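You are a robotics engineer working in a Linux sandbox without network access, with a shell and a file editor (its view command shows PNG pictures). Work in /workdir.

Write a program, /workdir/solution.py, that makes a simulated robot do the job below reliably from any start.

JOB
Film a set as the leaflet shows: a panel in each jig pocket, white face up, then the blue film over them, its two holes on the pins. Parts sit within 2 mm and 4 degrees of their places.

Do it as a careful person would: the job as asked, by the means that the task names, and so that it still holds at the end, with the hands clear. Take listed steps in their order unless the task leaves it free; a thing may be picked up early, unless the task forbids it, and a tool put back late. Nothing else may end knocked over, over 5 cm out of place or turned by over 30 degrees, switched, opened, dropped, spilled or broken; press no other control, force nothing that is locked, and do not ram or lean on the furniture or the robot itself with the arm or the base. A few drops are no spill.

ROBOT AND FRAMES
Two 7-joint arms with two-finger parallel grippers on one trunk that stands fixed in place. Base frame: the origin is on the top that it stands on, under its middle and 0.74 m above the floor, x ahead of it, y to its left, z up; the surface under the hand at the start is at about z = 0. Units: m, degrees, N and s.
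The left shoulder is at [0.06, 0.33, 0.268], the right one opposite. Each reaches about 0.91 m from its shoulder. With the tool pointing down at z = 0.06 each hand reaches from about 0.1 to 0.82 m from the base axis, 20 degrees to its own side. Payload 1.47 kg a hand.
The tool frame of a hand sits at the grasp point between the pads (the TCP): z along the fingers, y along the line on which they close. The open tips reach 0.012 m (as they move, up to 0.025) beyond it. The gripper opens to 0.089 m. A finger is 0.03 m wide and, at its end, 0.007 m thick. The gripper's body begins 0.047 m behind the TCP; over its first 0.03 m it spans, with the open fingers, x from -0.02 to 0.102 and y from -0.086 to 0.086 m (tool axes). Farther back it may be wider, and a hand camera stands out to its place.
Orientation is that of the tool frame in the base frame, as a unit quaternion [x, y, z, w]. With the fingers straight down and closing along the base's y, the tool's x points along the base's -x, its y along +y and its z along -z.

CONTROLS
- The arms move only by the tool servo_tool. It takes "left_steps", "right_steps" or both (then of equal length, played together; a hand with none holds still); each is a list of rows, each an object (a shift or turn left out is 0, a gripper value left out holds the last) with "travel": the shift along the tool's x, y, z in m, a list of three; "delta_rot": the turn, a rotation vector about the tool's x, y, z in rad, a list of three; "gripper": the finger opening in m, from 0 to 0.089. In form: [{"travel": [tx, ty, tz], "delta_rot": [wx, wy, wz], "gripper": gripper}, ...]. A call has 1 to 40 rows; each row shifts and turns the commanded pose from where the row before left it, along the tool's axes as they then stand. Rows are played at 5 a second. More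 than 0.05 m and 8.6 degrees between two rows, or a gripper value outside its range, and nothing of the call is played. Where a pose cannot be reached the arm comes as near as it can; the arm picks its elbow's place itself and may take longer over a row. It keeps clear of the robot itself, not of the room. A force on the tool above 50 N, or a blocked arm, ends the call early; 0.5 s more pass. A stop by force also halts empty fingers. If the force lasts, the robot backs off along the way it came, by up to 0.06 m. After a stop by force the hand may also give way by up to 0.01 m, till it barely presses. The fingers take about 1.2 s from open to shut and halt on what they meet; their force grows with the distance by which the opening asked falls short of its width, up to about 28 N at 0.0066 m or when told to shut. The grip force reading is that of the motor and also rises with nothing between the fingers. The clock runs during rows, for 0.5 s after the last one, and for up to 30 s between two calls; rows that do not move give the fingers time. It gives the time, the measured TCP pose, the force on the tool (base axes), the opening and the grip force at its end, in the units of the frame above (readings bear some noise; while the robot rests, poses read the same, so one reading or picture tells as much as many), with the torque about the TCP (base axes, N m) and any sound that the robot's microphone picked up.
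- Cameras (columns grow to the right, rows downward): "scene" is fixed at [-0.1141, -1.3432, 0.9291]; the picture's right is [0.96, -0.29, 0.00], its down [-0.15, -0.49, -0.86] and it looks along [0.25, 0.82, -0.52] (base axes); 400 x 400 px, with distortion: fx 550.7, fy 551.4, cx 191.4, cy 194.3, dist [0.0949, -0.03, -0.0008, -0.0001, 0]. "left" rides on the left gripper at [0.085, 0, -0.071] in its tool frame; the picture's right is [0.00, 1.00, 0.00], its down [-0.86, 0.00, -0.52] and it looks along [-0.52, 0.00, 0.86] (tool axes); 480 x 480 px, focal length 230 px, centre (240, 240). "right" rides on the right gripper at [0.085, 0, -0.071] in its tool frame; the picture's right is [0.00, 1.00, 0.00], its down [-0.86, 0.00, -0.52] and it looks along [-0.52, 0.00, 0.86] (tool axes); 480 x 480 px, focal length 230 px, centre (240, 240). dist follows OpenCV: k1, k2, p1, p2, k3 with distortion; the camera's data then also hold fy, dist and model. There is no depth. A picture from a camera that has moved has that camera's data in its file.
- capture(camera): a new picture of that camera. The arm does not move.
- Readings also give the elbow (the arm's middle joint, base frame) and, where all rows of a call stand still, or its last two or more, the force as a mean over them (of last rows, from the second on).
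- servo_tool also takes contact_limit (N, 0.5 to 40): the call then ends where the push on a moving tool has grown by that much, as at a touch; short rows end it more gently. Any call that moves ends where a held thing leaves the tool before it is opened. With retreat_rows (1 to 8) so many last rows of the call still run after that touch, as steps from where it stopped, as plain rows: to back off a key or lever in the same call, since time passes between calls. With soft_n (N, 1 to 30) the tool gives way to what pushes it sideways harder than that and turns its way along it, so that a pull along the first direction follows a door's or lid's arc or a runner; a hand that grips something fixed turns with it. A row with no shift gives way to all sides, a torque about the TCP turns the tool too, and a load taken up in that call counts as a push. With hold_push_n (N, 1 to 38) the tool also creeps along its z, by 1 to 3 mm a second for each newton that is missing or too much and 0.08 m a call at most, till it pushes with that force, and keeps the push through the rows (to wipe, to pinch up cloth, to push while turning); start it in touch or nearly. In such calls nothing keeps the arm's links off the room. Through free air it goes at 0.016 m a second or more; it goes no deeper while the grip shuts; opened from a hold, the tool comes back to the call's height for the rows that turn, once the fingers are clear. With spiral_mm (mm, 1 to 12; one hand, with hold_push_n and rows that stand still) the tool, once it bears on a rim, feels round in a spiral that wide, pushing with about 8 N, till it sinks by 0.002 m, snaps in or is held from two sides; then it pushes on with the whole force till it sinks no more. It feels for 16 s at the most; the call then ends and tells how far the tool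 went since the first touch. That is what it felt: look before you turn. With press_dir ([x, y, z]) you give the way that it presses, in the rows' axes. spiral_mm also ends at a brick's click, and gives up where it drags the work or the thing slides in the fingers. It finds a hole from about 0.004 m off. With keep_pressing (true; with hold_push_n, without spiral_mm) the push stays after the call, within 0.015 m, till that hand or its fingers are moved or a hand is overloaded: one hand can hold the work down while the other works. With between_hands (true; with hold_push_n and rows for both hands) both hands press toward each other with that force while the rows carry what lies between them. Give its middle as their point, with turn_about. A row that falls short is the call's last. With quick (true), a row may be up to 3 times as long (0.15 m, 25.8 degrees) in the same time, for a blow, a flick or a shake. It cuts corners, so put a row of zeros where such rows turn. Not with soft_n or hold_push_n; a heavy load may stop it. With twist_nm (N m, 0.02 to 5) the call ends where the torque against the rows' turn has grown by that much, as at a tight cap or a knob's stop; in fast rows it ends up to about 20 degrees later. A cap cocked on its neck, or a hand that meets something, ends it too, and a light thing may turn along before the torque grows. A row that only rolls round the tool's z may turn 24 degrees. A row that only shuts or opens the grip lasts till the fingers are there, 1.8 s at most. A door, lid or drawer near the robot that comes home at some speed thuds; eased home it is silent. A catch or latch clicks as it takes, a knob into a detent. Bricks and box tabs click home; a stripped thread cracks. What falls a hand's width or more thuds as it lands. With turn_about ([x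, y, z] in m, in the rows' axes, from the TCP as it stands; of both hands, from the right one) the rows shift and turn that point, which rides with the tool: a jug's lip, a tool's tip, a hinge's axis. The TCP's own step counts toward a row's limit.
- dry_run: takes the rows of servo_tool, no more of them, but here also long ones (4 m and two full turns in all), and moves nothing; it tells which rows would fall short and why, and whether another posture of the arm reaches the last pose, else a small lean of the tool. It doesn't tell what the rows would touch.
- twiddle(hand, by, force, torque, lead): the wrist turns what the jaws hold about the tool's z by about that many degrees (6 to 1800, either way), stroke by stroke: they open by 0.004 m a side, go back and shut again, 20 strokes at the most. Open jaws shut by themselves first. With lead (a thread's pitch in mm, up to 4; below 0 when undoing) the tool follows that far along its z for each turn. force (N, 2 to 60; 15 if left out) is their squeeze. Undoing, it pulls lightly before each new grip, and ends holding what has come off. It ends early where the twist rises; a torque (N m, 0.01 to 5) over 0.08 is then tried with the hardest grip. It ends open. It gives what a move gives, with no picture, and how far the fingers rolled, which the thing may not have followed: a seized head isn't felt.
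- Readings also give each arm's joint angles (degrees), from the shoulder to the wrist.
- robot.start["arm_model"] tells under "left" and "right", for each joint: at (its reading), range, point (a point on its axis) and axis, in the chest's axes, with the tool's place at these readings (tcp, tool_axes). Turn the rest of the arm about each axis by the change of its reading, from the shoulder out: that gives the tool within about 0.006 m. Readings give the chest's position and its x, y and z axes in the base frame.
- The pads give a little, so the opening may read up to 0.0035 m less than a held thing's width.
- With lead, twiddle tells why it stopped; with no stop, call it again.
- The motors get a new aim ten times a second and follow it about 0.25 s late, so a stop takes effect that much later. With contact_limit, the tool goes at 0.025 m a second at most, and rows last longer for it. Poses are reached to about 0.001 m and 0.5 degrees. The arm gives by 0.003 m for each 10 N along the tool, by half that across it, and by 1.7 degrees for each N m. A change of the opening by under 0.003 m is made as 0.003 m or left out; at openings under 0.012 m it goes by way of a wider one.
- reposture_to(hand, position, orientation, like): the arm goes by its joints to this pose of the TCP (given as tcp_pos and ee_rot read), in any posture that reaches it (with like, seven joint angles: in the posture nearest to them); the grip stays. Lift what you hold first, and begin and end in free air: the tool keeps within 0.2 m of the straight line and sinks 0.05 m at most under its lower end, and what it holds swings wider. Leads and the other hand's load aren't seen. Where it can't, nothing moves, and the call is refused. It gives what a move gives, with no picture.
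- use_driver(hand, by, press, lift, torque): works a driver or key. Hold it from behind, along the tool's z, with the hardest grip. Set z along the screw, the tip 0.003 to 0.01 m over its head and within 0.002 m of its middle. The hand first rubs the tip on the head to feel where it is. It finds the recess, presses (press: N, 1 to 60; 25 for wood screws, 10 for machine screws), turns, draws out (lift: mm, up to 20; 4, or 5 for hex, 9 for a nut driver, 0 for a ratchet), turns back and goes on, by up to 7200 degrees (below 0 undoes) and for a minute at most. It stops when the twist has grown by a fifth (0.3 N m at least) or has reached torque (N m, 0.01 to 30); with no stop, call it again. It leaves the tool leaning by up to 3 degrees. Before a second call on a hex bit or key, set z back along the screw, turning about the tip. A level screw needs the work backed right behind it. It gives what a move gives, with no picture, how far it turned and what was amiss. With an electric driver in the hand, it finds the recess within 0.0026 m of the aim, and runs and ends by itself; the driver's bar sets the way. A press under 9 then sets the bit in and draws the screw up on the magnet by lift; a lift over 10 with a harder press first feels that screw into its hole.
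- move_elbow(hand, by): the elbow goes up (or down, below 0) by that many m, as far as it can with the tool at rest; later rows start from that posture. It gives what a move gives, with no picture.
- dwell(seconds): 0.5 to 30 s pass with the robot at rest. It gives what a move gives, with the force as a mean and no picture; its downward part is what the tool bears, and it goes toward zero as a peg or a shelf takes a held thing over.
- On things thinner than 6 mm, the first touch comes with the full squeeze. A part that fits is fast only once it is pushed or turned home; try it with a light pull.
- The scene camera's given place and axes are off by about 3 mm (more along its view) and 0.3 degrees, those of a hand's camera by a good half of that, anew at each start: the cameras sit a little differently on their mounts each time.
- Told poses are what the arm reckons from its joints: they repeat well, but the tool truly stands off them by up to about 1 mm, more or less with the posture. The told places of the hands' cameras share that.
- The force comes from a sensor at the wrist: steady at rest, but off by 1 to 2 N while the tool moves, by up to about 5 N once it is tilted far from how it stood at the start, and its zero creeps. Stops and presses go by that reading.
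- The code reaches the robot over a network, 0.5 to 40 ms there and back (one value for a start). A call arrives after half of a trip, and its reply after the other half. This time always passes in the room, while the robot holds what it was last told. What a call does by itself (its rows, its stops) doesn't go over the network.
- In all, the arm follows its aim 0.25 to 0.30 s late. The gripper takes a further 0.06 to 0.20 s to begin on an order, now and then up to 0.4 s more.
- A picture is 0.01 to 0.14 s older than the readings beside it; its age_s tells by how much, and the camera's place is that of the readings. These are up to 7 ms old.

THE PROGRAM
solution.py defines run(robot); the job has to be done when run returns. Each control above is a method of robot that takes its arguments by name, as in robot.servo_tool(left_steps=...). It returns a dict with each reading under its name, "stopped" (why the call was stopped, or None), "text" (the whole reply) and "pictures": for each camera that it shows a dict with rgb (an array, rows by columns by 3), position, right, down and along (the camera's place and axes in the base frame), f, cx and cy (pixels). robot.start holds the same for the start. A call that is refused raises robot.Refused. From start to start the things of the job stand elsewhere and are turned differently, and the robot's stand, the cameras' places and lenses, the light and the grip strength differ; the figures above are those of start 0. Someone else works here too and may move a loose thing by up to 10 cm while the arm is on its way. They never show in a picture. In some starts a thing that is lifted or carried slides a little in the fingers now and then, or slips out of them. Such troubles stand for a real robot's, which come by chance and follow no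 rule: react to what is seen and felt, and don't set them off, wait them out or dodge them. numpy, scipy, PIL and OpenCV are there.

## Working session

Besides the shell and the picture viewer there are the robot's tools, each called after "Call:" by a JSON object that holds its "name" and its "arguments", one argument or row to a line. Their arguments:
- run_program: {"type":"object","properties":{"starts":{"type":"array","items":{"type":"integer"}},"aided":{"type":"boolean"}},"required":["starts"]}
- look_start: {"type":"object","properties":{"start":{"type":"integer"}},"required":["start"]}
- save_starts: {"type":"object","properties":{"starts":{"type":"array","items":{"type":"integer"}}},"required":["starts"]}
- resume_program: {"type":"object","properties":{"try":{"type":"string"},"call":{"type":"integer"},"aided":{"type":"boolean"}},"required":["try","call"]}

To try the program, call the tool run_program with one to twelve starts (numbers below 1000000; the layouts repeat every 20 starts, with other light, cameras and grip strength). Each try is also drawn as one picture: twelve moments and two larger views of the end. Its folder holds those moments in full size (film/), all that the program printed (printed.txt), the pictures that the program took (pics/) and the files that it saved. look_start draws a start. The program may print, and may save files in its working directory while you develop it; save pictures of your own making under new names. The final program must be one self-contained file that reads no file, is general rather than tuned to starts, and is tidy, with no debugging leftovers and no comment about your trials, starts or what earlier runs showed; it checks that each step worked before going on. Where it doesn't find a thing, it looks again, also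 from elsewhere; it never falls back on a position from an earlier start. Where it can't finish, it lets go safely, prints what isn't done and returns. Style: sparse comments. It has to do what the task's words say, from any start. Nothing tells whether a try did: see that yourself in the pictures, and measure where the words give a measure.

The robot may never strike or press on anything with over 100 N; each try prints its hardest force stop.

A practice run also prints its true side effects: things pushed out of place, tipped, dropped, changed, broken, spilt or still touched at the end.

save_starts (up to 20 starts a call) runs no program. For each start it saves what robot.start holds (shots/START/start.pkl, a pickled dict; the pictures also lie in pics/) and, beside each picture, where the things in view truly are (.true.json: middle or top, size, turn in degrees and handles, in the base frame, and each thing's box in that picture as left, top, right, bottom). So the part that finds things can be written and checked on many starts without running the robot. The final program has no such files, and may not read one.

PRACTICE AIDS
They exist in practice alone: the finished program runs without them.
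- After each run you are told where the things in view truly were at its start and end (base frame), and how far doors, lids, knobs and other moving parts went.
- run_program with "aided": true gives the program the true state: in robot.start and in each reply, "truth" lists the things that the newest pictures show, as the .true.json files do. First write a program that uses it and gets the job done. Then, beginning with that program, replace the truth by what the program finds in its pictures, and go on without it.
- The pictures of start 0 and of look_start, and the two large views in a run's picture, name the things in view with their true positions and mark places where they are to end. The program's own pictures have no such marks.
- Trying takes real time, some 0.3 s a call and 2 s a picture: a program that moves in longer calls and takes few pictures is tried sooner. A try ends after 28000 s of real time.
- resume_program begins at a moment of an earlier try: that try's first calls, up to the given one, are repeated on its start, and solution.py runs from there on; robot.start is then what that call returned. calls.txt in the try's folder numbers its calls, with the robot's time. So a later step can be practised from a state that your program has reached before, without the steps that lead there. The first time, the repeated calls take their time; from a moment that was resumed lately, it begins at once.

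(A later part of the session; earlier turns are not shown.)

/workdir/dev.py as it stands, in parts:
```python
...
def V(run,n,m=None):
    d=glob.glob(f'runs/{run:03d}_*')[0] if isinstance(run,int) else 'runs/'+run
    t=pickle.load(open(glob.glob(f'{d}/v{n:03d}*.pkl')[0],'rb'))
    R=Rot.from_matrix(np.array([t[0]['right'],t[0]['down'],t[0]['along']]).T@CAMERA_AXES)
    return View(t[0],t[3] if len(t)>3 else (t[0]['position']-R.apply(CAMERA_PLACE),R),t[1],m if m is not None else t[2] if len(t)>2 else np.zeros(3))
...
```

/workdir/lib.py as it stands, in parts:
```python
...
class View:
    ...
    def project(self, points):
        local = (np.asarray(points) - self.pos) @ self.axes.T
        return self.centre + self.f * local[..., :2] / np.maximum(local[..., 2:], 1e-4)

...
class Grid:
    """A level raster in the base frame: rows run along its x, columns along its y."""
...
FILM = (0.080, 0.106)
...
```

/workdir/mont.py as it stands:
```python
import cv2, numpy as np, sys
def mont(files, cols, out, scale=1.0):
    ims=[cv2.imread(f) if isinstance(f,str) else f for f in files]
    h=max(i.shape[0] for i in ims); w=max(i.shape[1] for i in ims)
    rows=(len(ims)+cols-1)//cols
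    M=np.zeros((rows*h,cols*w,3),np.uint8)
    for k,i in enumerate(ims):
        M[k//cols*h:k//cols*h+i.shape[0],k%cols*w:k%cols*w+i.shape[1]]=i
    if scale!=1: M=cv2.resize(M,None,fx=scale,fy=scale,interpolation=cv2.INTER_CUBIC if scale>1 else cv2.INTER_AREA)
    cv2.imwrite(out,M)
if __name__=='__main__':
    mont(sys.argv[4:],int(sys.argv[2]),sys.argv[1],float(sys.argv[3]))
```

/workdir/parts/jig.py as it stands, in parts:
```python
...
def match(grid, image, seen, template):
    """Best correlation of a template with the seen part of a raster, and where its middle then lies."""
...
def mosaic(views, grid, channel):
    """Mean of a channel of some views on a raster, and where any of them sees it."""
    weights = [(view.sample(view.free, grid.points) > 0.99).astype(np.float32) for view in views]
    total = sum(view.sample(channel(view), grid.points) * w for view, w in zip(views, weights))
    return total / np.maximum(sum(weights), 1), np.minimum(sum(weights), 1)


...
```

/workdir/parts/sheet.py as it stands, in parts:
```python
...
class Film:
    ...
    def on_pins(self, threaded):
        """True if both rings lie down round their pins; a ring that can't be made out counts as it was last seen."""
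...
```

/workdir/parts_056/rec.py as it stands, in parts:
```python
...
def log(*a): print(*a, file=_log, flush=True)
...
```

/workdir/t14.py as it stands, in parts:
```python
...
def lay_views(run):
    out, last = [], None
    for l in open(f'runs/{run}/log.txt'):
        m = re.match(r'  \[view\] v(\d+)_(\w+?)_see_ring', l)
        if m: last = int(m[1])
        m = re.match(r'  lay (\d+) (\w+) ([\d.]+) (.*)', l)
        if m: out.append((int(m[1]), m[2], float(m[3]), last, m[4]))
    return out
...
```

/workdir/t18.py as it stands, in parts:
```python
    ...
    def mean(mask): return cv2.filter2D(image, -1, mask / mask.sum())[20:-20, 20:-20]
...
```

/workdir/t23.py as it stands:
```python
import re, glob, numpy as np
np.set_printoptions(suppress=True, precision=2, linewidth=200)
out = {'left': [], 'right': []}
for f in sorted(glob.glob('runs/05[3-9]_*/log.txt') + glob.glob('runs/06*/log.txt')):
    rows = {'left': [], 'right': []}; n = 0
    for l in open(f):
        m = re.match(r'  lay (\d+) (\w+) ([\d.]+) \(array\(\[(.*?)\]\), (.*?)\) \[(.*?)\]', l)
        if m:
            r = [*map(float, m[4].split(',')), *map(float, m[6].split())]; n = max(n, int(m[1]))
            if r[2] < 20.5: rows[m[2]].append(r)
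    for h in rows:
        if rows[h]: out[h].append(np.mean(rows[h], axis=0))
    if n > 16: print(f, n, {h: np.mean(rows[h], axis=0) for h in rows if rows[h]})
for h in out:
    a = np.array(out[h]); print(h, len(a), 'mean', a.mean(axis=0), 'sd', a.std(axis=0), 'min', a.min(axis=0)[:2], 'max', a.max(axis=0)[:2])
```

```bash
cd /workdir; grep -n "  lay \|check\|lift" runs/060_start68/log.txt | cut -c1-150 | tail -75; python t23.py
```

```text
132:  lift [301.  41.  80.  -0.] [(0.0011, array([-1.6,  0.1, -0.1])), (0.0011, array([ 1.5, -0.3,  0.2]))]
133:  lift [301.  41. 200.  -0.] [(0.0007, array([ 0.4,  0.2, -0.4])), (0.0007, array([-0.1, -0.3,  0. ]))]
134:  lift [ 300. -221.  200.   -0.] [(0.0007, array([-0.4, -0.1, -0.4])), (0.0007, array([ 0.1, -0.2,  0.4]))]
135:  lift [ 300. -221.   80.   -0.] [(0.0007, array([ 0.2,  0.4, -0.4])), (0.0011, array([ 0.1, -0.4,  0.2]))]
137:  lay 0 left 60.0 (array([ 2.4, -0.4, 41.3]), 0) [ 1.3 -3.5  0.2]  
139:  lay 0 right 60.0 (array([ 4.4, -1. , 38. ]), 0) [-1.5  2.9  0.1]  
141:  lay 1 left 48.3 (array([-0.3, -0.8, 29.6]), 0) [-1.1  0.3  0.6]  
143:  lay 1 right 51.6 (array([ 0.2,  0.3, 29.4]), 0) [ 1.   0.  -0.2]  
145:  lay 2 left 45.3 (array([-0.7,  0.6, 28.7]), 0) [-1.8 -1.   0.2]  
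147:  lay 2 right 48.6 (array([-1. , -0.1, 27.2]), 0) [1.9 0.7 0.1]  
149:  lay 3 left 42.3 (array([-0.5,  0.2, 26. ]), 0) [-0.7  1.5  0.7]  
151:  lay 3 right 45.6 (array([-0.8, -0.5, 27.8]), 0) [ 2.7 -1.2  0.6]  
153:  lay 4 left 39.3 (array([-0.9, -0.3, 25.6]), 0) [-1.2 -0.5  0.2]  
155:  lay 4 right 42.6 (array([-0.9, -0.1, 26.3]), 0) [1.2 0.1 0.1]  
157:  lay 5 left 36.3 (array([-0.6, -0.2, 24.8]), 0) [-2.1 -0.4  0.3]  
159:  lay 5 right 39.6 (array([-0.8,  0.7, 25.8]), 0) [ 1.8  0.  -0.1]  
161:  lay 6 left 33.3 (array([-0.7, -0.4, 24. ]), 0) [-1.9 -2.3  0.3]  
163:  lay 6 right 36.6 (array([-0.9, -0.4, 24.2]), 0) [ 1.1  1.4 -0.1]  
165:  lay 7 left 30.3 (array([-0.2, -0.6, 22.4]), 0) [-2.  -2.3  0.3]  
167:  lay 7 right 33.6 (array([-0.6,  0.2, 23.6]), 0) [1.2 1.1 0. ]  
169:  lay 8 left 27.3 (array([ 0.1, -0.4, 23.5]), 0) [-1.9 -2.9  0.4]  
171:  lay 8 right 30.6 (array([-0.4, -0.2, 22.2]), 0) [-0.7  1.1 -0.5]  
173:  lay 9 left 24.3 (array([ 0.2, -0. , 23.1]), 0) [-1.5 -0.8  0.4]  
175:  lay 9 right 27.6 (array([-0.6, -0.6, 21.5]), 0) [-0.7  0.4 -0.2] T 
177:  lay 10 left 21.3 (array([ 0.7,  0.1, 23.6]), 0) [-1.3  1.3  0.3]  
179:  lay 10 right 24.6 (array([ 0.2, -0.2, 20.6]), 0) [ 0.1 -1.   0.1] T 
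181:  lay 11 left 20.6 (array([ 0.3, -0.2, 23. ]), 0) [0.2 2.4 0.7]  
183:  lay 11 right 21.6 (array([-0.1, -0.5, 17.1]), 0) [-1.7 -3.9  1.9] T 
185:  lay 12 left 19.9 (array([ 1.1,  0.1, 23.8]), 0) [-1.1 -3.1  1.5]  
187:  lay 12 right 21.6 (array([-0.2, -0.4, 17.1]), 0) [-2.7 -0.9  1.2] T 
189:  lay 13 left 19.2 (array([ 0. , -0.4, 22.6]), 0) [ 2.  -0.6  2.8]  L
191:  lay 13 right 21.6 (array([-0.1, -0.7, 16.8]), 0) [-2.7 -0.9  1.2] T 
193:  lay 14 left 19.2 (array([ 0.1, -0.5, 22.6]), 0) [-0.2 -1.3  3.3]  L
195:  lay 14 right 21.6 (array([-0. , -0.7, 16.8]), 0) [-2.8 -1.1  1.2] T 
197:  lay 15 left 19.2 (array([-0. , -0.3, 22.9]), 0) [ 0.5 -3.2  1.9]  
199:  lay 15 right 21.6 (array([-0.1, -0.7, 16.9]), 0) [-2.6 -0.8  1.6] T 
201:  lay 16 left 18.5 (array([ 0.1, -0.2, 23. ]), 0) [ 0.3 -0.4  4. ]  L
203:  lay 16 right 21.6 (array([-0.1, -0.7, 16.9]), 0) [-2.9 -1.2  1.1] T 
205:  lay 17 left 18.5 (array([ 0.1, -0.1, 22.8]), 0) [-0.7 -1.5  3.4]  L
207:  lay 17 right 21.6 (array([-0.1, -0.7, 16.8]), 0) [-2.8 -1.   1.4] T 
209:  lay 18 left 18.5 (array([-0.1, -0.1, 22.7]), 0) [ 0.6 -3.1  2.2]  
211:  lay 18 right 21.6 (array([-0. , -0.7, 16.9]), 0) [-3.  -1.1  1.4] T 
213:  lay 19 left 17.8 (array([-0.2, -0.3, 23.1]), 0) [-0.4  0.6  6.2]  L
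215:  lay 19 right 21.6 (array([-0.1, -0.7, 17.1]), 0) [-2.9 -1.1  1.2] T 
217:  lay 20 left 17.8 (array([ 0.2, -0.1, 22.9]), 0) [-1.8 -1.4  5.3]  L
219:  lay 20 right 21.6 (array([-0.1, -0.7, 17.1]), 0) [-2.9 -1.   1.4] T 
221:  lay 21 left 17.8 (array([ 0.2, -0. , 22.8]), 0) [ 0.5 -0.9  5.1]  L
223:  lay 21 right 21.6 (array([-0.1, -0.7, 16.8]), 0) [-3.  -0.9  1.3] T 
225:  lay 22 left 17.8 (array([ 0.3, -0.1, 22.7]), 0) [-1.3 -0.4  5.9]  L
227:  lay 22 right 21.6 (array([-0. , -0.7, 16.9]), 0) [-2.8 -0.9  1.3] T 
229:  lay 23 left 17.8 (array([ 0.3, -0. , 22.7]), 0) [ 0.1 -1.9  4.6]  L
231:  lay 23 right 21.6 (array([-0.1, -0.7, 16.9]), 0) [-3.  -0.9  1.4] T 
233:  lay 24 left 17.8 (array([ 0.2, -0.1, 22.7]), 0) [ 0.7 -0.9  4.9]  L
235:  lay 24 right 21.6 (array([-0. , -0.7, 16.8]), 0) [-3.  -1.   1.2] T 
237:  lay 25 left 17.8 (array([ 0.2, -0.1, 22.8]), 0) [-1.  -0.4  5.9]  L
239:  lay 25 right 21.6 (array([-0.1, -0.7, 17.1]), 0) [-2.9 -1.2  1.2] T 
241:  check {1: array([], dtype=float64), -1: array([0.73])}
243:  check {1: array([], dtype=float64), -1: array([0.73, 0.77])}
245:  check {1: array([], dtype=float64), -1: array([0.73, 0.77])}
247:  check {1: array([], dtype=float64), -1: array([0.73, 0.77, 1.04])}
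261:  lift [ 301. -221.   80.   -0.] [(0.0011, array([-0.9,  4.4, -0.4])), (0.0007, array([ 0.9, -4.4,  0.2]))]
262:  lift [ 300. -221.   80.   -0.] [(0.0011, array([-0.8,  4.8, -0.2])), (0.0007, array([ 0.7, -4.8,  0.1]))]
264:  lay 0 left 60.0 (array([ 5.4,  0.2, 45. ]), 0) [-0.3 -6.8  0.1]  
266:  lay 0 right 60.0 (array([ 4.9, -0.2, 43.4]), 0) [0.7 6.9 0. ]  
275:  check {1: array([2.08]), -1: array([0.65])}
runs/053_start2/log.txt 25 {'right': array([-0.31, -0.7 , 17.7 ,  2.12, -1.23,  0.84])}
runs/057_start46/log.txt 25 {}
runs/057_start47/log.txt 22 {'left': array([-0.67,  0.18, 17.94, -3.73, -0.78,  2.4 ]), 'right': array([ 0.97,  0.47, 16.8 ,  1.43,  1.03,  2.4 ])}
runs/057_start50/log.txt 20 {'right': array([-0.27, -0.57, 18.33, -0.93, -2.13,  0.37])}
runs/060_start64/log.txt 25 {'left': array([ 0.14, -0.24, 19.46,  2.61, -2.24,  1.64])}
runs/060_start68/log.txt 25 {'right': array([-0.08, -0.67, 16.93, -2.78, -1.19,  1.33])}
left 32 mean [-0.27  0.05 18.82 -1.31  0.59  1.4 ] sd [0.47 0.36 0.67 1.86 1.5  1.75] min [-1.1 -1. ] max [1.8 0.8]
right 36 mean [-0.28 -0.08 18.2  -0.09 -0.56  1.17] sd [0.44 0.66 0.59 1.88 1.41 1.01] min [-2.17 -0.7 ] max [0.97 3.5 ]
```

```bash
cd /workdir; cat t14.py; cat t18.py; ls t2*.py; for r in 053_start2 057_start46 060_start64; do echo == $r; grep "  lay \|check" runs/$r/log.txt | cut -c1-110 | awk 'NR<=60' | grep -v " T " | sed -n '9,34p'; done
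```

```text
import re, sys, pickle
from dev import *
def lay_views(run):
    out, last = [], None
    for l in open(f'runs/{run}/log.txt'):
        m = re.match(r'  \[view\] v(\d+)_(\w+?)_see_ring', l)
        if m: last = int(m[1])
        m = re.match(r'  lay (\d+) (\w+) ([\d.]+) (.*)', l)
        if m: out.append((int(m[1]), m[2], float(m[3]), last, m[4]))
    return out
if __name__ == '__main__':
    ims = []
    for run, step, hand in [('057_start42', 6, 'right'), ('057_start42', 5, 'right'), ('057_start48', 5, 'left'), ('057_start43', 5, 'left'), ('057_start49', 11, 'left'), ('057_start49', 6, 'left'),
                            ('057_start47', 5, 'left'), ('057_start47', 12, 'right'), ('057_start50', 5, 'left'), ('057_start50', 6, 'right'), ('057_start46', 18, 'left'), ('057_start46', 25, 'left')]:
        n = [v for v in lay_views(run) if v[:2] == (step, hand)][0][3]
        v = V(run, n); _, jig, pins = pickle.load(open(f'runs/{run}/state.pkl', 'rb'))
        c = v.project(pins[hand] * [1, 1, 0] + [0, 0, PIN_TIP if 'PIN_TIP' in globals() else 0.0236]).round().astype(int)
        im = cv2.resize(v.rgb[c[1] - 55:c[1] + 55, c[0] - 55:c[0] + 55, ::-1], (330, 330), interpolation=cv2.INTER_CUBIC)
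        cv2.putText(im, f'{run[-2:]} {step} {hand}', (5, 20), 0, .6, (0, 255, 255), 2); ims.append(im)
    cv2.imwrite('v/a.png', np.vstack([np.hstack(ims[i:i + 4]) for i in range(0, len(ims), 4)]))
import sys, pickle
from dev import *
from t14 import lay_views
import lib
from multiprocessing import Pool
PIN_TIP, TAB_GRIP = 0.0236, 0.029; MODE = int(sys.argv[1])

def ring_contrast(view, centre, half, beside):
    grid = Grid((*centre, 0), (half + 0.01, half + 0.01), 0.0005)
    image = view.sample(np.log(view.grey + 20), grid.points)
    u, v = np.meshgrid(*[np.arange(-20, 21) * 0.0005] * 2, indexing='ij')
    radius, sector = np.hypot(u, v), (np.arctan2(v, u) // (np.pi / 3)) % 6
    def mean(mask): return cv2.filter2D(image, -1, mask / mask.sum())[20:-20, 20:-20]
    rings = np.array([mean((radius > 0.0035) & (radius < 0.0055) & (sector == k)) for k in range(6)])
    outs = np.array([mean((radius > 0.0068) & (radius < 0.009) & (sector == k)) for k in range(6)])
    hole = mean(radius < 0.0025)
    score = np.minimum(rings.min(axis=0) - hole, 0.5) + 0.5 * (rings - outs).mean(axis=0) - (rings.max(axis=0) - rings.min(axis=0))
    score = np.where(view.sample(view.free, grid.points)[20:-20, 20:-20] > 0.99, score, -9)
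    row, col = np.unravel_index(score.argmax(), score.shape)
    return score[row, col], grid.at(row + 20, col + 20)

def fit_ring2(view, centre):
    score, found = ring_contrast(view, centre, 0.014, 0)
    angles = np.radians(np.arange(0, 360, 10))
    normals = np.stack([np.cos(angles), np.sin(angles), 0 * angles], axis=1)
    ring = np.append(found, 0.0)
    tone = np.median(view.sample(view.grey, (found + 0.0045 * normals)[None]))
    image = -np.abs(view.grey - tone)
    def rim(q): return q[:3] + RING * normals * [1 - q[3], 1, 1]
    for reach in (0.002, 0.0015):
        good, pixels, across = find_edges(view, view.grey, rim(ring), normals, reach, 15)
        if MODE:
            g2, p2, a2 = find_edges(view, -view.grey, rim(ring), normals, reach, 12)
            pixels[g2], across[g2], good = p2[g2], a2[g2], good | g2
        if good.sum() < 23: return None
        fit = least_squares(lambda q: np.append(((view.project(rim(q)) - pixels) * across).sum(axis=1)[good], (q[2] - centre[2]) * 20),
                            ring, loss='cauchy', f_scale=0.3, x_scale=[0.001, 0.001, 0.001, 0.1])
        ring = fit.x
    hole = view.sample(view.grey, (ring[:3] + 0.0015 * normals)[None]).mean()
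    return np.append(ring, [np.median(np.abs(fit.fun)), hole / tone, score, good.sum()])

def see(view, hand, droop, f):
    for sag in (droop, 0.0, 0.02):
        from_tab = HOLE * [1, SIDE[hand], 1] - [0, SIDE[hand] * FILM[1], TAB_GRIP + sag]
        ring = f(view, view.tcp + turn(heading(view.rot)).apply(from_tab))
        if ring is not None and (len(ring) == 4 or ring[4] < 0.22):
            highest = max(view.tcp[2] - TAB_GRIP - 0.012, PIN_TIP)
            return np.append(view.on_plane(view.project(ring[:3]), min(ring[2], highest))[:2], ring[2:])
def one(run):
    out = []
    _, jig, pins = pickle.load(open(f'runs/{run}/state.pkl', 'rb'))
    droop = {}
    for step, hand, h, n, txt in lay_views(run):
        if step == 0: droop[hand] = 0.015
        v = V(run, n)
        a, b = see(v, hand, droop[hand], fit_ring2), see(v, hand, droop[hand], lambda v, c: (lambda r: None if r is None else np.append(r, 0))(fit_ring(v, c)))
        for r in (a, b):
            if r is not None: r[:3] = (r[:3] - pins[hand] * [1, 1, 0]) * 1000
        if b is not None: droop[hand] = (h - b[2]) / 1000
        out.append((run, step, hand, h, n, a, b))
    return out
if __name__ == '__main__':
    runs = [d.split('/')[1] for d in sorted(glob.glob('runs/05[3-9]_*')) if glob.glob(d + '/state.pkl')]
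    res = sum(Pool(8).map(one, runs), [])
    pickle.dump(res, open('/tmp/rings.pkl', 'wb'))
    print(len(res), 'none old', sum(r[5] is None for r in res), 'new', sum(r[6] is None for r in res))
    B = np.array([r[6] for r in res if r[6] is not None])
    print(np.percentile(B[:, 3:], [0, 0.5, 2, 50, 98, 99.5, 100], axis=0))
    D = np.array([r[6][:3] - r[5][:3] for r in res if r[6] is not None and r[5] is not None])
    print(np.percentile(D, [0, 1, 5, 50, 95, 99, 100], axis=0))
    for r in res:
        if r[6] is None or (r[5] is None or (r[5] is not None and np.abs(r[6][:3] - r[5][:3]).max() > 2)): print(*r)
t2.py
t20.py
t21.py
t22.py
t23.py
t24.py
== 053_start2
  lay 4 left 37.0 (array([-1. , -0.7, 29.4]), -0.04) [-3.  -0.3  0. ]  
  lay 4 right 43.0 (array([ 1. , -0.7, 26.3]), -0.02) [ 3.3 -0.3  0.1]  
  lay 5 left 34.0 (array([-0.7,  0.1, 29.2]), -0.02) [-2.9 -1.4  0. ]  
  lay 5 right 40.0 None [3.2 0.3 0.1]  
  lay 6 left 31.0 (array([ 0.2,  0. , 28.1]), -0.01) [-2.6 -1.4  0. ]  
  lay 6 right 38.0 (array([ 1.3, -0.2, 25.8]), -0.03) [ 2.5  1.2 -0.5]  
  lay 7 left 28.0 (array([-0.3,  0.2, 26.8]), 0.01) [-2.5 -0.9  0. ]  
  lay 7 right 35.0 (array([ 0.3, -0.1, 23.6]), -0.04) [ 1.3  0.4 -0.2]  
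  lay 8 left 25.0 (array([ 0.6,  0.5, 28.6]), 0.06) [-2.9 -0.7 -0.2]  
  lay 8 right 32.0 (array([ 0.2,  0.1, 22.6]), -0.03) [ 2.9 -0.1  0. ]  
  lay 9 left 22.0 (array([ 0.1, -0.5, 26.3]), 0.09) [-3.1 -0.2  2.2]  
  lay 10 left 21.3 (array([-0.6, -0.3, 26. ]), 0.08) [-2.2 -1.6  2.6]  L
  lay 11 left 21.3 (array([-0.3, -0.1, 26.4]), 0.08) [-3.8 -0.3  4.3]  L
  lay 12 left 21.3 (array([-0.3, -0.1, 26.4]), 0.08) [-3.7 -0.1  4.4]  L
  lay 13 left 21.3 (array([-0.7, -0.3, 26.4]), 0.08) [-1.9  0.6  3.5]  L
  lay 14 left 21.3 (array([-0.5, -0.2, 26.6]), 0.09) [-3.6  0.5  4.3]  L
  lay 15 left 21.3 (array([-0.6, -0.3, 26.5]), 0.08) [-1.4 -1.7  2.8]  L
  lay 16 left 21.3 (array([-0.5, -0.2, 26.1]), 0.08) [-1.9  0.3  3.8]  L
  lay 17 left 21.3 (array([-0.4, -0.2, 26.3]), 0.09) [-3.4  0.4  4.1]  L
  lay 18 left 21.3 (array([-0.4, -0.2, 26.6]), 0.09) [-1.3 -1.6  2.8]  L
  lay 19 left 21.3 (array([-0.6, -0.2, 26.9]), 0.09) [-1.9  0.2  3.8]  L
  lay 20 left 21.3 (array([-0.5, -0.2, 26.6]), 0.09) [-3.5  0.5  4.3]  L
  lay 21 left 21.3 (array([-0.5, -0.2, 26.7]), 0.09) [-1.9  0.5  3.9]  L
  lay 22 left 21.3 (array([-0.4, -0.2, 26.6]), 0.08) [-3.5  0.4  4.4]  L
  lay 23 left 21.3 (array([-0.1, -0.3, 26.3]), 0.08) [-2.9 -1.7  3.5]  L
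  lay 24 left 21.3 (array([-0.4, -0.2, 26.7]), 0.09) [-1.9  0.5  4.2]  L
== 057_start46
  lay 4 left 33.8 (array([-0.5, -0. , 27.8]), -0.04) [ 0.  -2.7  0.2]  
  lay 4 right 37.8 (array([-0.6, -0.2, 27.1]), -0.04) [0.4 1.9 0.3]  
  lay 5 left 30.8 None [ 0.2 -0.7 -0.3]  
  lay 5 right 34.8 (array([-0.2,  0. , 24.6]), -0.05) [-0.5  0.1  0.1]  
  lay 6 left 28.8 (array([-1.6, -0.2, 25.7]), -0.04) [ 0.8 -1.3  0.1]  
  lay 6 right 31.8 (array([-0.8, -0.2, 24.4]), -0.04) [-0.5 -0.2  0.5]  
  lay 7 left 25.8 (array([-1.1, -0. , 24.5]), -0.03) [ 0.  -3.1  0.1]  
  lay 7 right 28.8 (array([-0.7,  0. , 22.5]), -0.04) [-0.1  1.1  0.2]  
  lay 8 left 22.8 (array([-1.3, -0.1, 23.3]), -0.03) [-1.4 -2.5  3.8]  L
  lay 9 left 22.8 (array([-1. , -0.1, 23.1]), -0.03) [-4.  -1.5  3.1]  L
  lay 9 right 22.8 (array([-0.9,  0.4, 24.3]), 0.01) [-1.5  3.   1.9]  
  lay 10 left 22.8 (array([-1.2, -0.2, 23.2]), -0.03) [-0.2 -3.5  1. ]  
  lay 11 left 22.1 (array([-1.2, -0.1, 23.1]), -0.03) [-2.2  0.   4.6]  L
  lay 12 left 22.1 (array([-1.2,  0. , 22.8]), -0.03) [-4.  -3.3  4.9]  L
  lay 13 left 22.1 (array([-1.1, -0.2, 23. ]), -0.03) [-0.3 -1.   1.1]  
  lay 14 left 21.4 (array([-1.4, -0.2, 23.5]), -0.02) [-5.7  0.2  5.2]  L
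  lay 15 left 21.4 (array([-1.3,  0. , 23.5]), -0.01) [-2.2 -1.7  3.5]  L
  lay 16 left 21.4 (array([-1.2, -0.1, 23.4]), -0.02) [-3.1  0.9  4.6]  L
  lay 17 left 21.4 (array([-1.2, -0.1, 23.3]), -0.02) [-3.   0.9  4.5]  L
  lay 18 left 21.4 (array([-1.3, -0.2, 23. ]), -0.02) [-2.1 -1.7  3.5]  L
  lay 19 left 21.4 (array([-1.3, -0.2, 23.1]), -0.02) [-3.2  0.7  4.8]  L
  lay 20 left 21.4 (array([-1.2, -0.1, 23.2]), -0.02) [-3.9 -0.7  4.7]  L
  lay 21 left 21.4 (array([-1.2, -0.2, 23. ]), -0.01) [-1.5  0.1  3.8]  L
  lay 22 left 21.4 (array([-1.2, -0.1, 23. ]), -0.01) [-4.8  2.   5.6]  L
  lay 23 left 21.4 (array([-0.9, -0.2, 23. ]), -0.02) [-1.5 -2.6  0.8]  
  lay 24 left 20.7 (array([-0.9, -0. , 22.7]), -0.03) [-3.3  0.5  4.4]  L
== 060_start64
  lay 4 left 37.6 (array([-0.3, -0.2, 26.5]), 0) [ 1.5  0.2 -0.1]  
  lay 4 right 36.8 (array([-0.2,  0.8, 29.2]), 0) [-1.3 -0.4  0.3]  
  lay 5 left 34.6 None [ 1.6  0.2 -0.1]  
  lay 5 right 33.8 (array([-1.4, -0.1, 27.5]), 0) [-1.1 -0.4  0.2]  
  lay 6 left 32.6 (array([-0.8, -0. , 23.9]), 0) [ 3.4  0.2 -0.1]  
  lay 6 right 30.8 (array([-0.5,  0. , 27.5]), 0) [-2.8 -0.2  0.1]  
  lay 7 left 29.6 (array([-0.4,  0.3, 22.3]), 0) [ 2.9  0.  -0.1]  
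  lay 7 right 27.8 (array([-0.8,  0.2, 24.6]), 0) [-2.4  0.   0.3]  
  lay 8 right 24.8 (array([-0.8,  0. , 23.9]), 0) [-2.8  1.   0.3]  
  lay 9 right 21.8 (array([-0.7,  0.1, 23.2]), 0) [-4.2  1.8  1.3]  
  lay 10 right 21.1 (array([-0.6,  0.1, 22.5]), 0) [-3.6  0.6  3.2]  L
  lay 11 right 21.1 (array([-0.7,  0.1, 22.8]), 0) [-4.8  1.6  3.3]  L
  lay 12 right 21.1 (array([-0.6,  0.1, 22.6]), 0) [-3.8  0.6  3.6]  L
  lay 13 right 21.1 (array([-0.6,  0.1, 22.7]), 0) [-3.5  0.8  3.1]  L
  lay 14 right 21.1 (array([-0.7,  0.2, 23.2]), 0) [-4.5  1.6  3.4]  L
  lay 15 right 21.1 (array([-0.7,  0.1, 23. ]), 0) [-3.6  0.5  3.9]  L
  lay 16 right 21.1 (array([-0.7,  0.1, 23. ]), 0) [-3.4  0.8  3. ]  L
  lay 17 right 21.1 (array([-0.6,  0.2, 22.9]), 0) [-5.8  0.1  4.5]  L
  lay 18 right 21.1 (array([-0.6,  0.2, 23.3]), 0) [-3.5  0.5  3.7]  L
  lay 19 right 21.1 (array([-0.6,  0.2, 23.1]), 0) [-4.   2.3  1.2]  
  lay 20 right 20.4 (array([-0.5,  0.2, 23. ]), 0) [-5.5  0.2  4.2]  L
  lay 21 right 20.4 (array([-0.6,  0.1, 22.7]), 0) [-1.7  2.2  2.3]  L
  lay 22 right 20.4 (array([-0.4,  0.3, 22.4]), 0) [-4.8  2.9  2.7]  L
  lay 23 right 20.4 (array([-0.5,  0.3, 22.7]), 0) [-2.7  0.9  3.3]  L
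  lay 24 right 20.4 (array([-0.5,  0.1, 22.8]), 0) [-2.1  3.9  0.3]  
  lay 25 right 19.7 (array([-0.4,  0. , 22.5]), 0) [-4.7  0.9  3.3]  L
```

```bash
cd /workdir; cat > t25.py <<'EOF'
from t14 import *
ims = []
for run, step, hand in [('060_start68', 4, 'left'), ('060_start68', 8, 'left'), ('060_start68', 20, 'left'), ('060_start68', 20, 'right'),
                        ('060_start64', 4, 'right'), ('060_start64', 8, 'right'), ('060_start64', 20, 'right'), ('060_start64', 20, 'left'),
                        ('057_start46', 4, 'left'), ('057_start46', 7, 'left'), ('057_start46', 20, 'left'), ('053_start2', 20, 'left')]:
    n = [v for v in lay_views(run) if v[:2] == (step, hand)][0][3]
    v = V(run, n); _, jig, pins = pickle.load(open(f'runs/{run}/state.pkl', 'rb'))
    p = v.project(pins[hand] * [1, 1, 0] + [0, 0, 0.0236]); c = p.round().astype(int)
    k = 6; h = 30
    im = cv2.resize(v.rgb[c[1] - h:c[1] + h, c[0] - h:c[0] + h, ::-1], (2 * h * k, 2 * h * k), interpolation=cv2.INTER_CUBIC)
    for z in (0.0236, 0.015):
        q = (v.project(pins[hand] * [1, 1, 0] + [0, 0, z]) - c + h + 0.5) * k
        cv2.circle(im, tuple(q.round().astype(int).tolist()), 2, (0, 0, 255), -1)
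    cv2.putText(im, f'{run[-2:]} {step} {hand}', (5, 20), 0, .6, (0, 255, 255), 2); ims.append(im)
cv2.imwrite('v/a.png', np.vstack([np.hstack(ims[i:i + 4]) for i in range(0, len(ims), 4)]))
EOF
python t25.py
```

```text
(no output)
```

View /workdir/v/a.png

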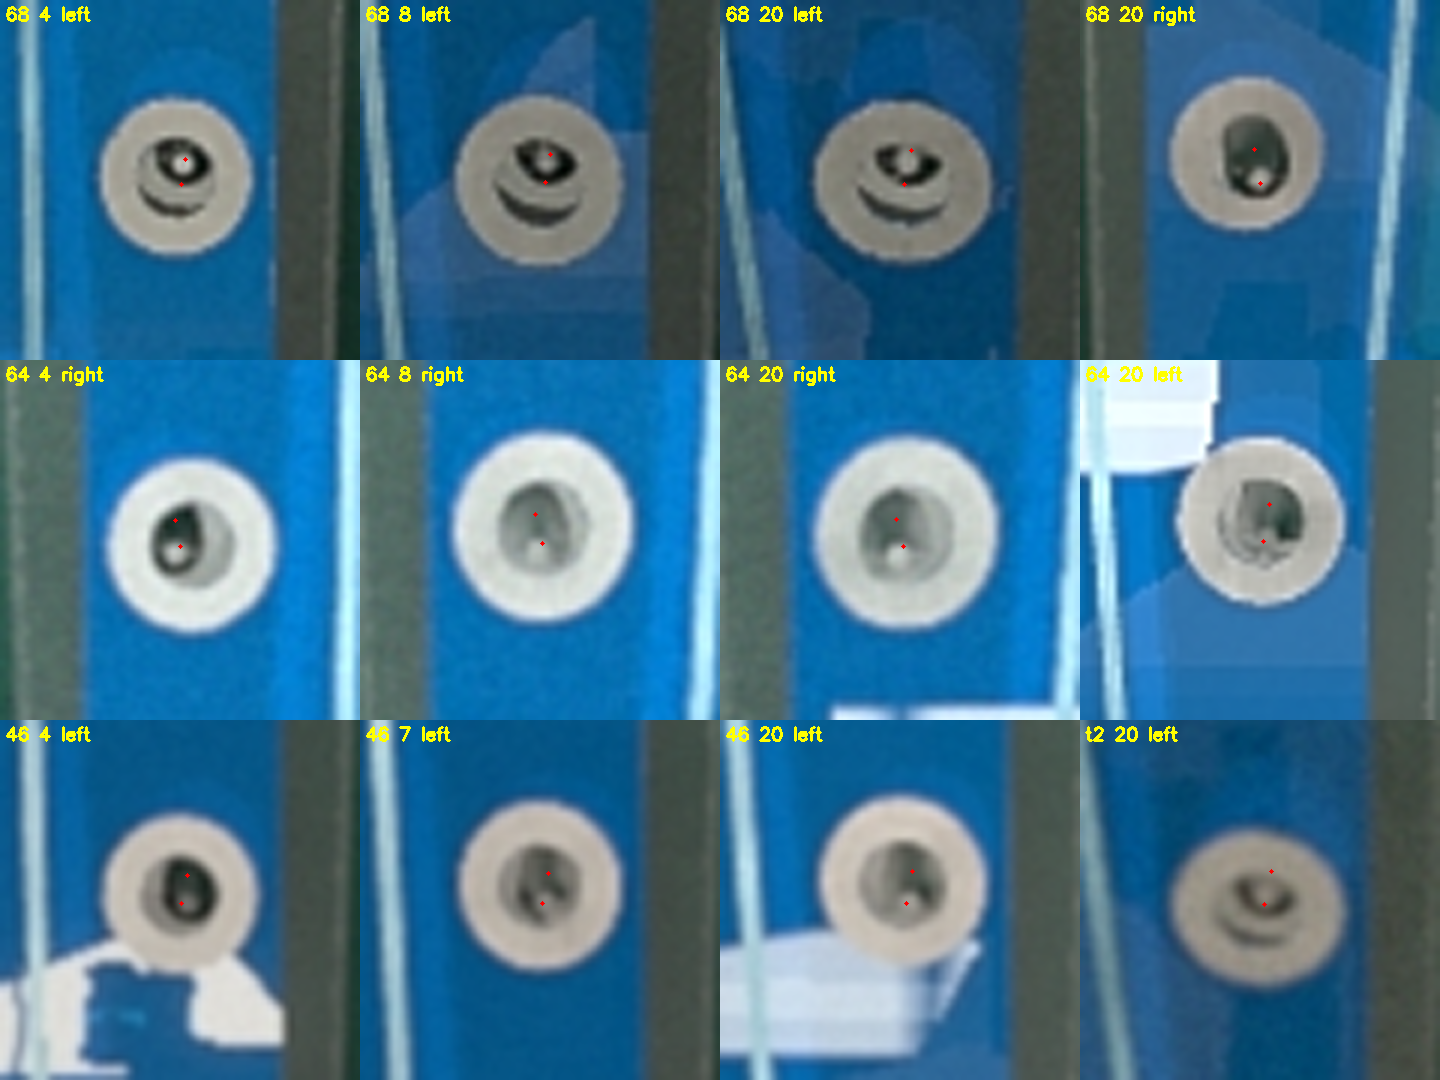

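```bash
cd /workdir; for r in 060_start68 053_start2 060_start64 057_start46; do echo == $r; grep "^cal\|^mount\|^pin\|^jig" runs/$r/log.txt; grep "held" runs/$r/log.txt | sed 's/.*jig/jig/' | tail -3; done; grep -h "^pin" runs/05[7-9]*/log.txt runs/06*/log.txt | awk '{print $(NF-2), $(NF-1), $NF}' | tr '\n' ';'
```

```text
== 060_start68
jig 0.7423914 [ 298. -218.    0.    0.]
cal [ 300.32 -221.48   -4.19   -0.12]
cal [ 301.9  -219.19   -4.39   -0.13]
mount [-0.34 -0.65 -4.66] [ 299.99 -219.54]
pin [ 300.66 -219.82    0.04   -0.08]
cal [ 298.48 -219.57    2.16   -0.25]
cal [ 301.46 -218.53    3.17   -0.2 ]
mount [-1.99 -1.68  2.3 ] [ 300.48 -220.53]
pin [ 300.47 -221.48   -0.6    -0.25]
  [short] left [ 296.   -117.27   75.  ] 0.7 0.5 stopped in row 1 (right hand): the held thing left the tool; the commanded pose is now the [18.8, 27.0, 45.9, 118.2, -26.9, 45.8, -99.1]
  [short] right [ 295.53 -323.62   75.25] 0.8 0.2 stopped in row 1 (right hand): the held thing left the tool; the commanded pose is now the [22.1, -35.2, -27.2, 173.6, -23.6, 40.8, -162.0]
  film edge 0.107 held at [ 295.  -117.7   75.4]
== 053_start2
jig 0.7789973 [352. -72.   0.   0.]
cal [349.78 -68.26   1.54  -0.18]
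cal [348.49 -69.62   2.17  -0.24]
mount [0.03 0.75 2.15] [349.81 -69.59]
pin [349.98 -70.02  -0.57  -0.23]
cal [352.18 -68.86   0.3    0.  ]
cal [351.85 -71.37  -0.07   0.09]
mount [ 1.42 -1.08 -0.19] [350.77 -69.95]
pin [351.16 -70.07  -0.38  -0.02]
jig [349.97 -70.61  -0.06  -0.12]
jig [350.49 -69.49   0.02  -0.03]
jig [349.8  -69.72   0.64   0.07]
== 060_start64
jig 0.83789545 [352. 130.   0.   0.]
cal [350.93 134.53   7.22  -0.07]
cal [346.14 130.15   7.43   0.01]
mount [-0.23  2.31  8.3 ] [350.66 129.98]
pin [350.36 130.35  -0.32  -0.11]
cal [348.7  132.47   1.88  -0.34]
cal [352.51 130.66   1.51  -0.24]
mount [-1.   -3.18  0.84] [349.68 129.66]
pin [348.64 128.89  -0.91  -0.23]
jig [349.93 129.27  -0.23  -0.32]
jig [350.63 130.21  -0.94  -0.38]
jig [350.58 130.11  -0.57  -0.48]
== 057_start46
jig 0.7693237 [350. -20.   0.   0.]
cal [350.93 -20.46   1.06   0.05]
cal [350.95 -18.94   0.92   0.07]
mount [-0.75 -1.01  0.74] [350.18 -19.69]
pin [350.56 -19.6   -1.39  -0.01]
cal [349.86 -20.21  -1.14  -0.16]
cal [349.9  -20.31  -1.18  -0.14]
mount [ 0.03  0.25 -1.13] [349.83 -20.28]
pin [349.64 -20.88  -0.93  -0.15]
jig [350.22 -20.47   0.04  -0.26]
jig [350.49 -20.23  -0.25  -0.42]
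jig [350.4  -19.78  -0.13  -0.22]
-19.65 -0.08 0.06];-19.91 -1.14 0.09];-69.53 -0.93 -0.05];-70.11 -0.61 -0.03];-169.55 -1. 0.08];-168.76 -0.38 0.14];128.73 -0.02 0.12];130.55 0.28 0.12];-169.63 -0.9 0.12];-0.21 0.3 ];-19.6 -1.39 -0.01];-20.88 -0.93 -0.15];128.86 -1.39 -0.05];129.75 -0.5 -0.04];-1.01 0.2 ];-220.02 -1.1 -0.24];-68.87 -0.78 0.11];-70.15 -1. -0.04];-119.55 -0.79 -0.05];-120.29 -1.01 0.03];29.97 -1.09 0.08];29.07 0.21 -0.17];-168.97 0.26 0.12];-170.17 -0.4 0.03];30.19 0.77 0.13];30.31 0.03 0.06];-19.25 0.08 0.13];-18.42 -0.6 0.22];-69.87 -0. -0.06];-70.29 -0.43 -0.09];29.91 -0.39 -0.06];30.19 -0.87 -0.18];-119.72 0.24 0.01];-120.17 -0.34 0.01];-169.87 -0.33 0.08];-171.34 -0.21 -0.13];-0.54 -0. ];-70.05 -0.96 0.17];-0.08 -0. ];-0.26 -0.2 ];-69.84 0.28 -0.12];-70.16 -0.78 -0.08];-169.83 -0.35 -0.17];-170.2 -0.53 -0.45];130.35 -0.32 -0.11];128.89 -0.91 -0.23];-170.26 -0.58 -0.09];-169.13 0.2 -0.12];-19.22 -0.25 0.16];-19. -0.27 0.01];130.91 -0.43 -0.19];129.12 -0.85 0.09];-219.82 0.04 -0.08];-221.48 -0.6 -0.25];-69.93 -0.36 0.32];-70.01 -0.16 -0.24];-118.43 -1.29 -0.15];-120.31 -0.05 -0.04];
```

```bash
cd /workdir; cat > t26.py <<'EOF'
import re, glob, numpy as np
np.set_printoptions(suppress=True, precision=1, linewidth=200)
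for f in sorted(glob.glob('runs/05[7-9]_*/log.txt') + glob.glob('runs/06*/log.txt')):
    rows = {'left': [], 'right': []}
    for l in open(f):
        m = re.match(r'  lay (\d+) (\w+) ([\d.]+) \(array\(\[(.*?)\]\), (.*?)\) \[(.*?)\]', l)
        if m:
            if m[1] == '0': rows[m[2]] = []
            rows[m[2]].append([float(m[3]), *map(float, m[4].split(',')), *map(float, m[6].split())])
    for h, r in rows.items():
        r = [x for x in r if x[0] < 36][:7]
        if r: print(f[9:16], h[0], ' '.join(f'{x[0]:.0f}:{x[3]:.1f}({x[1]:+.1f})' for x in r))
EOF
python t26.py
```

```text
start41 l 31:27.9(-1.3) 28:26.5(-1.3) 25:25.4(-0.8) 22:24.8(-1.1) 22:23.6(-1.0) 21:24.1(-0.9) 20:22.5(-0.6)
start41 r 31:25.4(-1.2) 28:21.9(-0.9) 25:21.2(-0.9) 22:20.6(-1.1) 22:19.9(-0.2) 19:18.2(-0.2) 16:17.0(+0.1)
start42 l 35:27.3(-0.6) 32:28.0(-1.5) 29:26.3(-0.3) 26:25.3(-0.4) 26:23.8(-2.2) 25:23.9(-0.9) 22:24.5(-1.2)
start42 r 32:14.4(-5.7) 31:28.2(+1.7) 28:24.9(-1.7) 25:24.2(-0.6) 22:23.8(-0.8) 21:23.5(-0.7) 21:22.9(-0.2)
start43 l 35:60.1(-6.7) 22:25.5(+2.9) 21:18.9(-0.9) 21:19.4(-0.9) 21:18.8(+0.2) 21:18.8(+0.1) 21:19.1(-0.3)
start43 r 34:29.8(+1.6) 33:28.2(-0.2) 32:25.8(-0.7) 29:25.0(-0.6) 26:24.6(-0.5) 23:21.2(-0.2) 20:18.7(-0.6)
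start44 l 33:23.2(-1.3) 30:21.8(-0.1) 27:20.3(-0.2) 24:19.3(-0.5) 21:18.2(-0.6) 18:15.9(+0.1) 15:16.5(-0.1)
start44 r 34:32.5(-0.5) 31:24.5(-0.8) 28:23.0(-0.9) 25:22.9(-0.3) 22:20.9(-0.5) 19:19.2(-0.3) 16:17.8(-0.1)
start45 l 31:27.0(-1.8) 30:26.4(-0.6) 27:25.2(-0.6) 24:23.2(-0.5) 21:22.6(-0.4) 20:21.8(-0.1) 17:19.1(-0.4)
start45 r 34:24.7(-0.3) 27:22.5(-1.5) 24:20.1(-0.3) 21:18.8(-0.2) 21:18.6(-0.1) 21:18.9(-0.2) 18:18.3(-0.1)
start46 l 34:27.8(-0.5) 29:25.7(-1.6) 26:24.5(-1.1) 23:23.3(-1.3) 23:23.1(-1.0) 23:23.2(-1.2) 22:23.1(-1.2)
start46 r 35:24.6(-0.2) 32:24.4(-0.8) 29:22.5(-0.7) 26:21.4(-0.5) 23:24.3(-0.9) 22:20.9(+0.0) 22:21.2(-0.1)
start47 l 29:24.4(-2.2) 28:22.2(-1.5) 28:21.6(-1.5) 25:20.6(-1.1) 25:20.5(-1.1) 25:20.4(-1.2) 25:20.3(-1.2)
start47 r 36:25.7(-0.4) 35:25.8(+0.3) 34:25.5(-0.1) 33:29.4(-0.1) 32:25.2(-0.3) 31:24.2(+0.4) 30:23.6(-0.0)
start48 l 34:19.3(+8.3) 33:24.3(-5.9) 32:24.9(-0.2) 31:24.6(+0.2) 28:22.6(-0.8) 25:21.5(-1.0) 22:19.6(-0.5)
start48 r 36:24.9(-0.4) 32:22.8(-0.7) 30:21.8(-0.4) 26:19.6(-0.4) 24:18.5(-0.0) 20:17.3(+0.0) 20:17.0(+0.1)
start49 l 33:28.8(-3.1) 32:24.9(+0.8) 29:23.3(-0.2) 26:20.6(-0.6) 23:19.4(-0.5) 20:50.0(-9.2) 20:19.2(-1.1)
start49 r 33:22.1(-0.5) 30:21.3(-0.9) 27:19.0(-0.9) 24:18.2(-0.7) 21:16.6(-0.3) 21:16.9(-0.4) 18:15.8(+0.4)
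start50 l 34:33.7(-1.9) 30:25.4(-0.3) 26:24.6(-0.3) 24:23.0(-0.7) 23:22.7(-0.7) 22:23.9(-0.9) 21:22.4(-0.5)
start50 r 30:27.6(-1.0) 29:26.8(+0.1) 26:25.1(-1.0) 23:24.0(-0.2) 22:23.0(-0.5) 21:22.9(-0.1) 21:23.0(-0.2)
start51 l 34:28.4(-0.9) 31:28.7(-1.2) 28:25.3(-2.1) 27:26.7(+0.1) 24:23.6(-1.5) 21:22.5(-0.6) 20:22.0(-0.6)
start51 r 33:25.2(-1.2) 30:25.1(-0.8) 27:23.6(-0.6) 24:21.3(-0.2) 21:21.2(-0.4) 18:19.9(+0.1) 15:17.7(-0.0)
start52 l 33:25.4(-1.1) 30:23.3(-0.7) 27:22.3(-0.9) 24:21.5(-0.8) 21:19.3(+0.0) 18:19.5(-0.5)
start52 r 34:24.9(+0.0) 31:28.6(-0.6) 28:23.5(-0.6) 25:22.6(-0.3) 22:21.8(-0.6) 19:19.9(-0.3) 16:19.2(-0.5)
start53 l 36:27.6(+0.2) 33:27.0(-1.3) 30:24.4(-1.2) 27:24.0(-0.5) 24:22.3(-1.2) 21:21.5(-0.2) 21:21.1(-1.2)
start53 r 34:24.2(-0.3) 31:24.3(-0.8) 28:22.6(-0.9) 25:22.0(-0.4) 22:20.3(-0.1) 19:18.9(-0.6) 16:17.0(+0.3)
start54 l 35:32.9(-0.7) 32:26.8(-0.9) 29:25.2(-1.2) 26:24.1(-0.7) 23:22.6(-1.2) 23:22.0(-0.6) 23:22.1(-1.7)
start54 r 36:22.7(+0.9) 33:24.7(-1.0) 30:24.1(-0.2) 27:23.4(-0.3) 24:21.6(+0.1) 21:20.0(+0.0) 18:17.3(-0.0)
start55 l 34:26.1(-1.1) 31:23.7(-1.9) 30:23.3(-0.4) 27:22.3(-0.9) 24:19.7(+0.2) 21:20.0(-0.8) 18:17.6(-0.6)
start55 r 33:22.5(-0.6) 30:21.1(+0.4) 27:20.3(-0.4) 24:18.3(+0.0) 21:17.3(-0.0) 18:16.0(+0.4)
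start56 l 34:25.2(-0.7) 31:24.5(-0.9) 28:22.8(-0.7) 25:22.1(-0.2) 22:21.8(-0.2) 22:21.5(-0.6) 19:19.4(+0.0)
start56 r 34:26.9(-0.4) 31:25.2(-0.8) 28:24.2(-1.4) 25:23.1(-0.5) 22:19.2(-0.3) 19:19.6(-0.2) 16:17.0(+0.2)
start57 l 34:25.6(+1.2) 31:23.4(-0.5) 28:22.6(-0.6) 25:21.2(-0.2) 22:21.2(-0.3) 22:21.2(-0.4)
start57 r 34:22.2(-0.3) 31:22.0(-0.4) 28:21.0(-0.3)
start58 l 35:28.9(+0.2) 32:26.9(-1.0) 29:25.7(-0.7) 26:24.8(-0.6) 23:22.1(-1.1) 23:22.2(-0.5) 22:19.2(+0.1)
start58 r 35:26.5(+0.8) 32:25.4(-1.7) 29:25.4(-1.1) 26:24.7(-0.5) 23:22.4(-1.2) 23:22.9(-0.5) 22:21.9(-1.3)
start59 l 33:24.4(-1.2) 30:25.1(-0.9) 27:23.2(-1.4) 24:21.9(-0.6) 21:20.1(-1.2) 21:20.0(-0.6) 18:19.6(-0.5)
start59 r 32:24.8(-0.6) 29:24.0(-1.3) 26:23.4(-0.5) 23:21.7(+0.1) 20:20.4(-0.2) 17:17.9(-0.0) 14:17.6(+0.2)
start61 l 34:25.8(-0.5) 31:24.8(-0.5) 28:22.9(-0.7) 25:22.1(-0.5) 22:21.0(-0.0) 19:20.6(-0.5) 16:20.9(-0.3)
start61 r 34:26.9(-0.5) 31:25.6(-0.5) 28:24.4(-1.0) 25:21.8(-0.7) 22:20.9(-0.6) 19:18.7(-0.6) 16:18.3(-0.4)
start62 l 32:22.2(-0.1) 30:19.9(+0.1) 26:20.3(+0.2) 26:19.9(+0.3)
start62 r 34:24.5(-0.5) 31:23.7(-1.1) 28:23.4(-0.5) 25:22.1(-0.3) 22:19.7(-0.8) 19:19.3(-0.4) 16:16.9(-0.4)
start63 l 35:27.2(-0.5) 32:33.2(-1.0) 29:24.7(-1.3) 26:23.0(-0.7) 23:22.0(-0.8) 23:21.9(-0.4) 20:19.7(-0.8)
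start63 r 35:20.4(-0.1) 32:24.2(-2.0) 31:23.9(-0.7) 28:22.0(-0.5) 25:22.0(-0.6) 22:19.2(-0.3) 19:16.9(-0.5)
start64 l 33:23.9(-0.8) 30:22.3(-0.4) 27:21.3(-0.1) 24:19.9(-0.2) 21:19.2(+0.1) 21:19.2(+0.1) 21:19.1(+0.2)
start64 r 34:27.5(-1.4) 31:27.5(-0.5) 28:24.6(-0.8) 25:23.9(-0.8) 22:23.2(-0.7) 21:22.5(-0.6) 21:22.8(-0.7)
start65 l 34:26.8(-0.7) 29:24.6(-1.6) 26:22.9(-0.9) 23:21.8(-0.9) 20:19.6(-0.4) 17:18.8(-0.9) 14:16.8(-0.7)
start65 r 34:21.9(-0.8) 32:20.1(-0.6) 28:19.4(-0.5) 26:17.3(-0.5) 22:16.8(-0.4) 20:15.7(+1.0)
start66 l 34:24.8(-0.9) 31:23.8(-0.2) 28:22.1(-0.7) 25:21.2(-0.7) 22:19.3(-0.1) 19:18.4(-0.9) 16:16.9(+0.4)
start66 r 35:23.7(-1.0) 32:23.9(-1.1) 29:22.4(-0.8) 26:20.7(+0.2) 23:20.0(-0.9) 20:20.1(-1.5) 17:17.3(-0.7)
start67 l 36:23.9(-1.1) 32:22.9(-0.5) 30:20.8(-0.2) 26:19.2(-0.2) 24:17.8(-0.2) 20:17.1(-0.1) 18:16.5(+0.1)
start67 r 36:24.0(-1.0) 32:23.5(-0.6) 30:22.8(-1.2) 26:21.3(-0.6) 24:19.4(-0.7) 20:18.3(-0.1) 18:16.8(+0.1)
start69 l 34:24.2(-0.4) 31:25.3(-0.9) 28:24.2(-1.1) 25:22.3(-0.4) 22:21.4(-0.8) 22:20.3(-0.1) 19:19.7(-1.3)
start69 r 34:20.3(+0.2) 31:25.7(-1.6) 30:24.5(-0.3) 27:22.8(-1.0) 24:21.8(-0.8) 21:19.5(-0.4) 18:18.4(-0.3)
start70 l 34:23.9(-1.0) 31:22.9(-1.2) 28:22.3(-0.4) 25:20.0(-0.7) 22:19.2(-0.4) 19:16.8(-0.3) 16:16.0(+0.1)
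start70 r 34:19.8(+0.6) 31:22.8(-1.7) 28:22.1(-0.3) 25:21.4(-0.5) 22:19.7(-0.1) 19:17.6(-0.3) 16:15.9(-0.2)
```

```bash
cd /workdir; cat > t27.py <<'EOF'
import pickle, re
from dev import *
out = []
for d in sorted(glob.glob('runs/0[456]*_*')):
    if not glob.glob(d + '/state.pkl'): continue
    _, jig, pins = pickle.load(open(d + '/state.pkl', 'rb'))
    for f in sorted(glob.glob(d + '/v*on_pins.pkl')):
        v = V(d[5:], int(re.search(r'/v(\d+)', f)[1]))
        g = Grid((*jig[:2], 0.0155, jig[3]), FILM, 0.004)
        blue, seen = mosaic([v], g, lambda view: view.blue)
        out.append((round(float(blue.mean()), 2), round(float(seen.mean()), 2), f[5:22]))
out.sort(); print(len(out), out[:14], out[-2:])
EOF
python t27.py
```

```text
49 [(0.0, 0.94, '060_start68/v111_'), (0.71, 0.8, '060_start68/v102_'), (0.72, 0.81, '053_start2/v100_l'), (0.72, 0.82, '053_start2/v098_l'), (0.72, 0.82, '060_start68/v100_'), (0.74, 0.83, '060_start68/v101_'), (0.75, 0.83, '053_start2/v099_l'), (0.8, 0.94, '059_start55/v075_'), (0.81, 0.94, '041_start13/v073_'), (0.82, 0.93, '053_start2/v158_l'), (0.82, 0.93, '056_start2/v069_l'), (0.82, 0.94, '059_start58/v074_'), (0.82, 0.94, '060_start62/v082_'), (0.83, 0.93, '053_start15/v080_')] [(0.89, 0.93, '056_start1/v076_l'), (0.9, 0.94, '060_start69/v077_')]
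```

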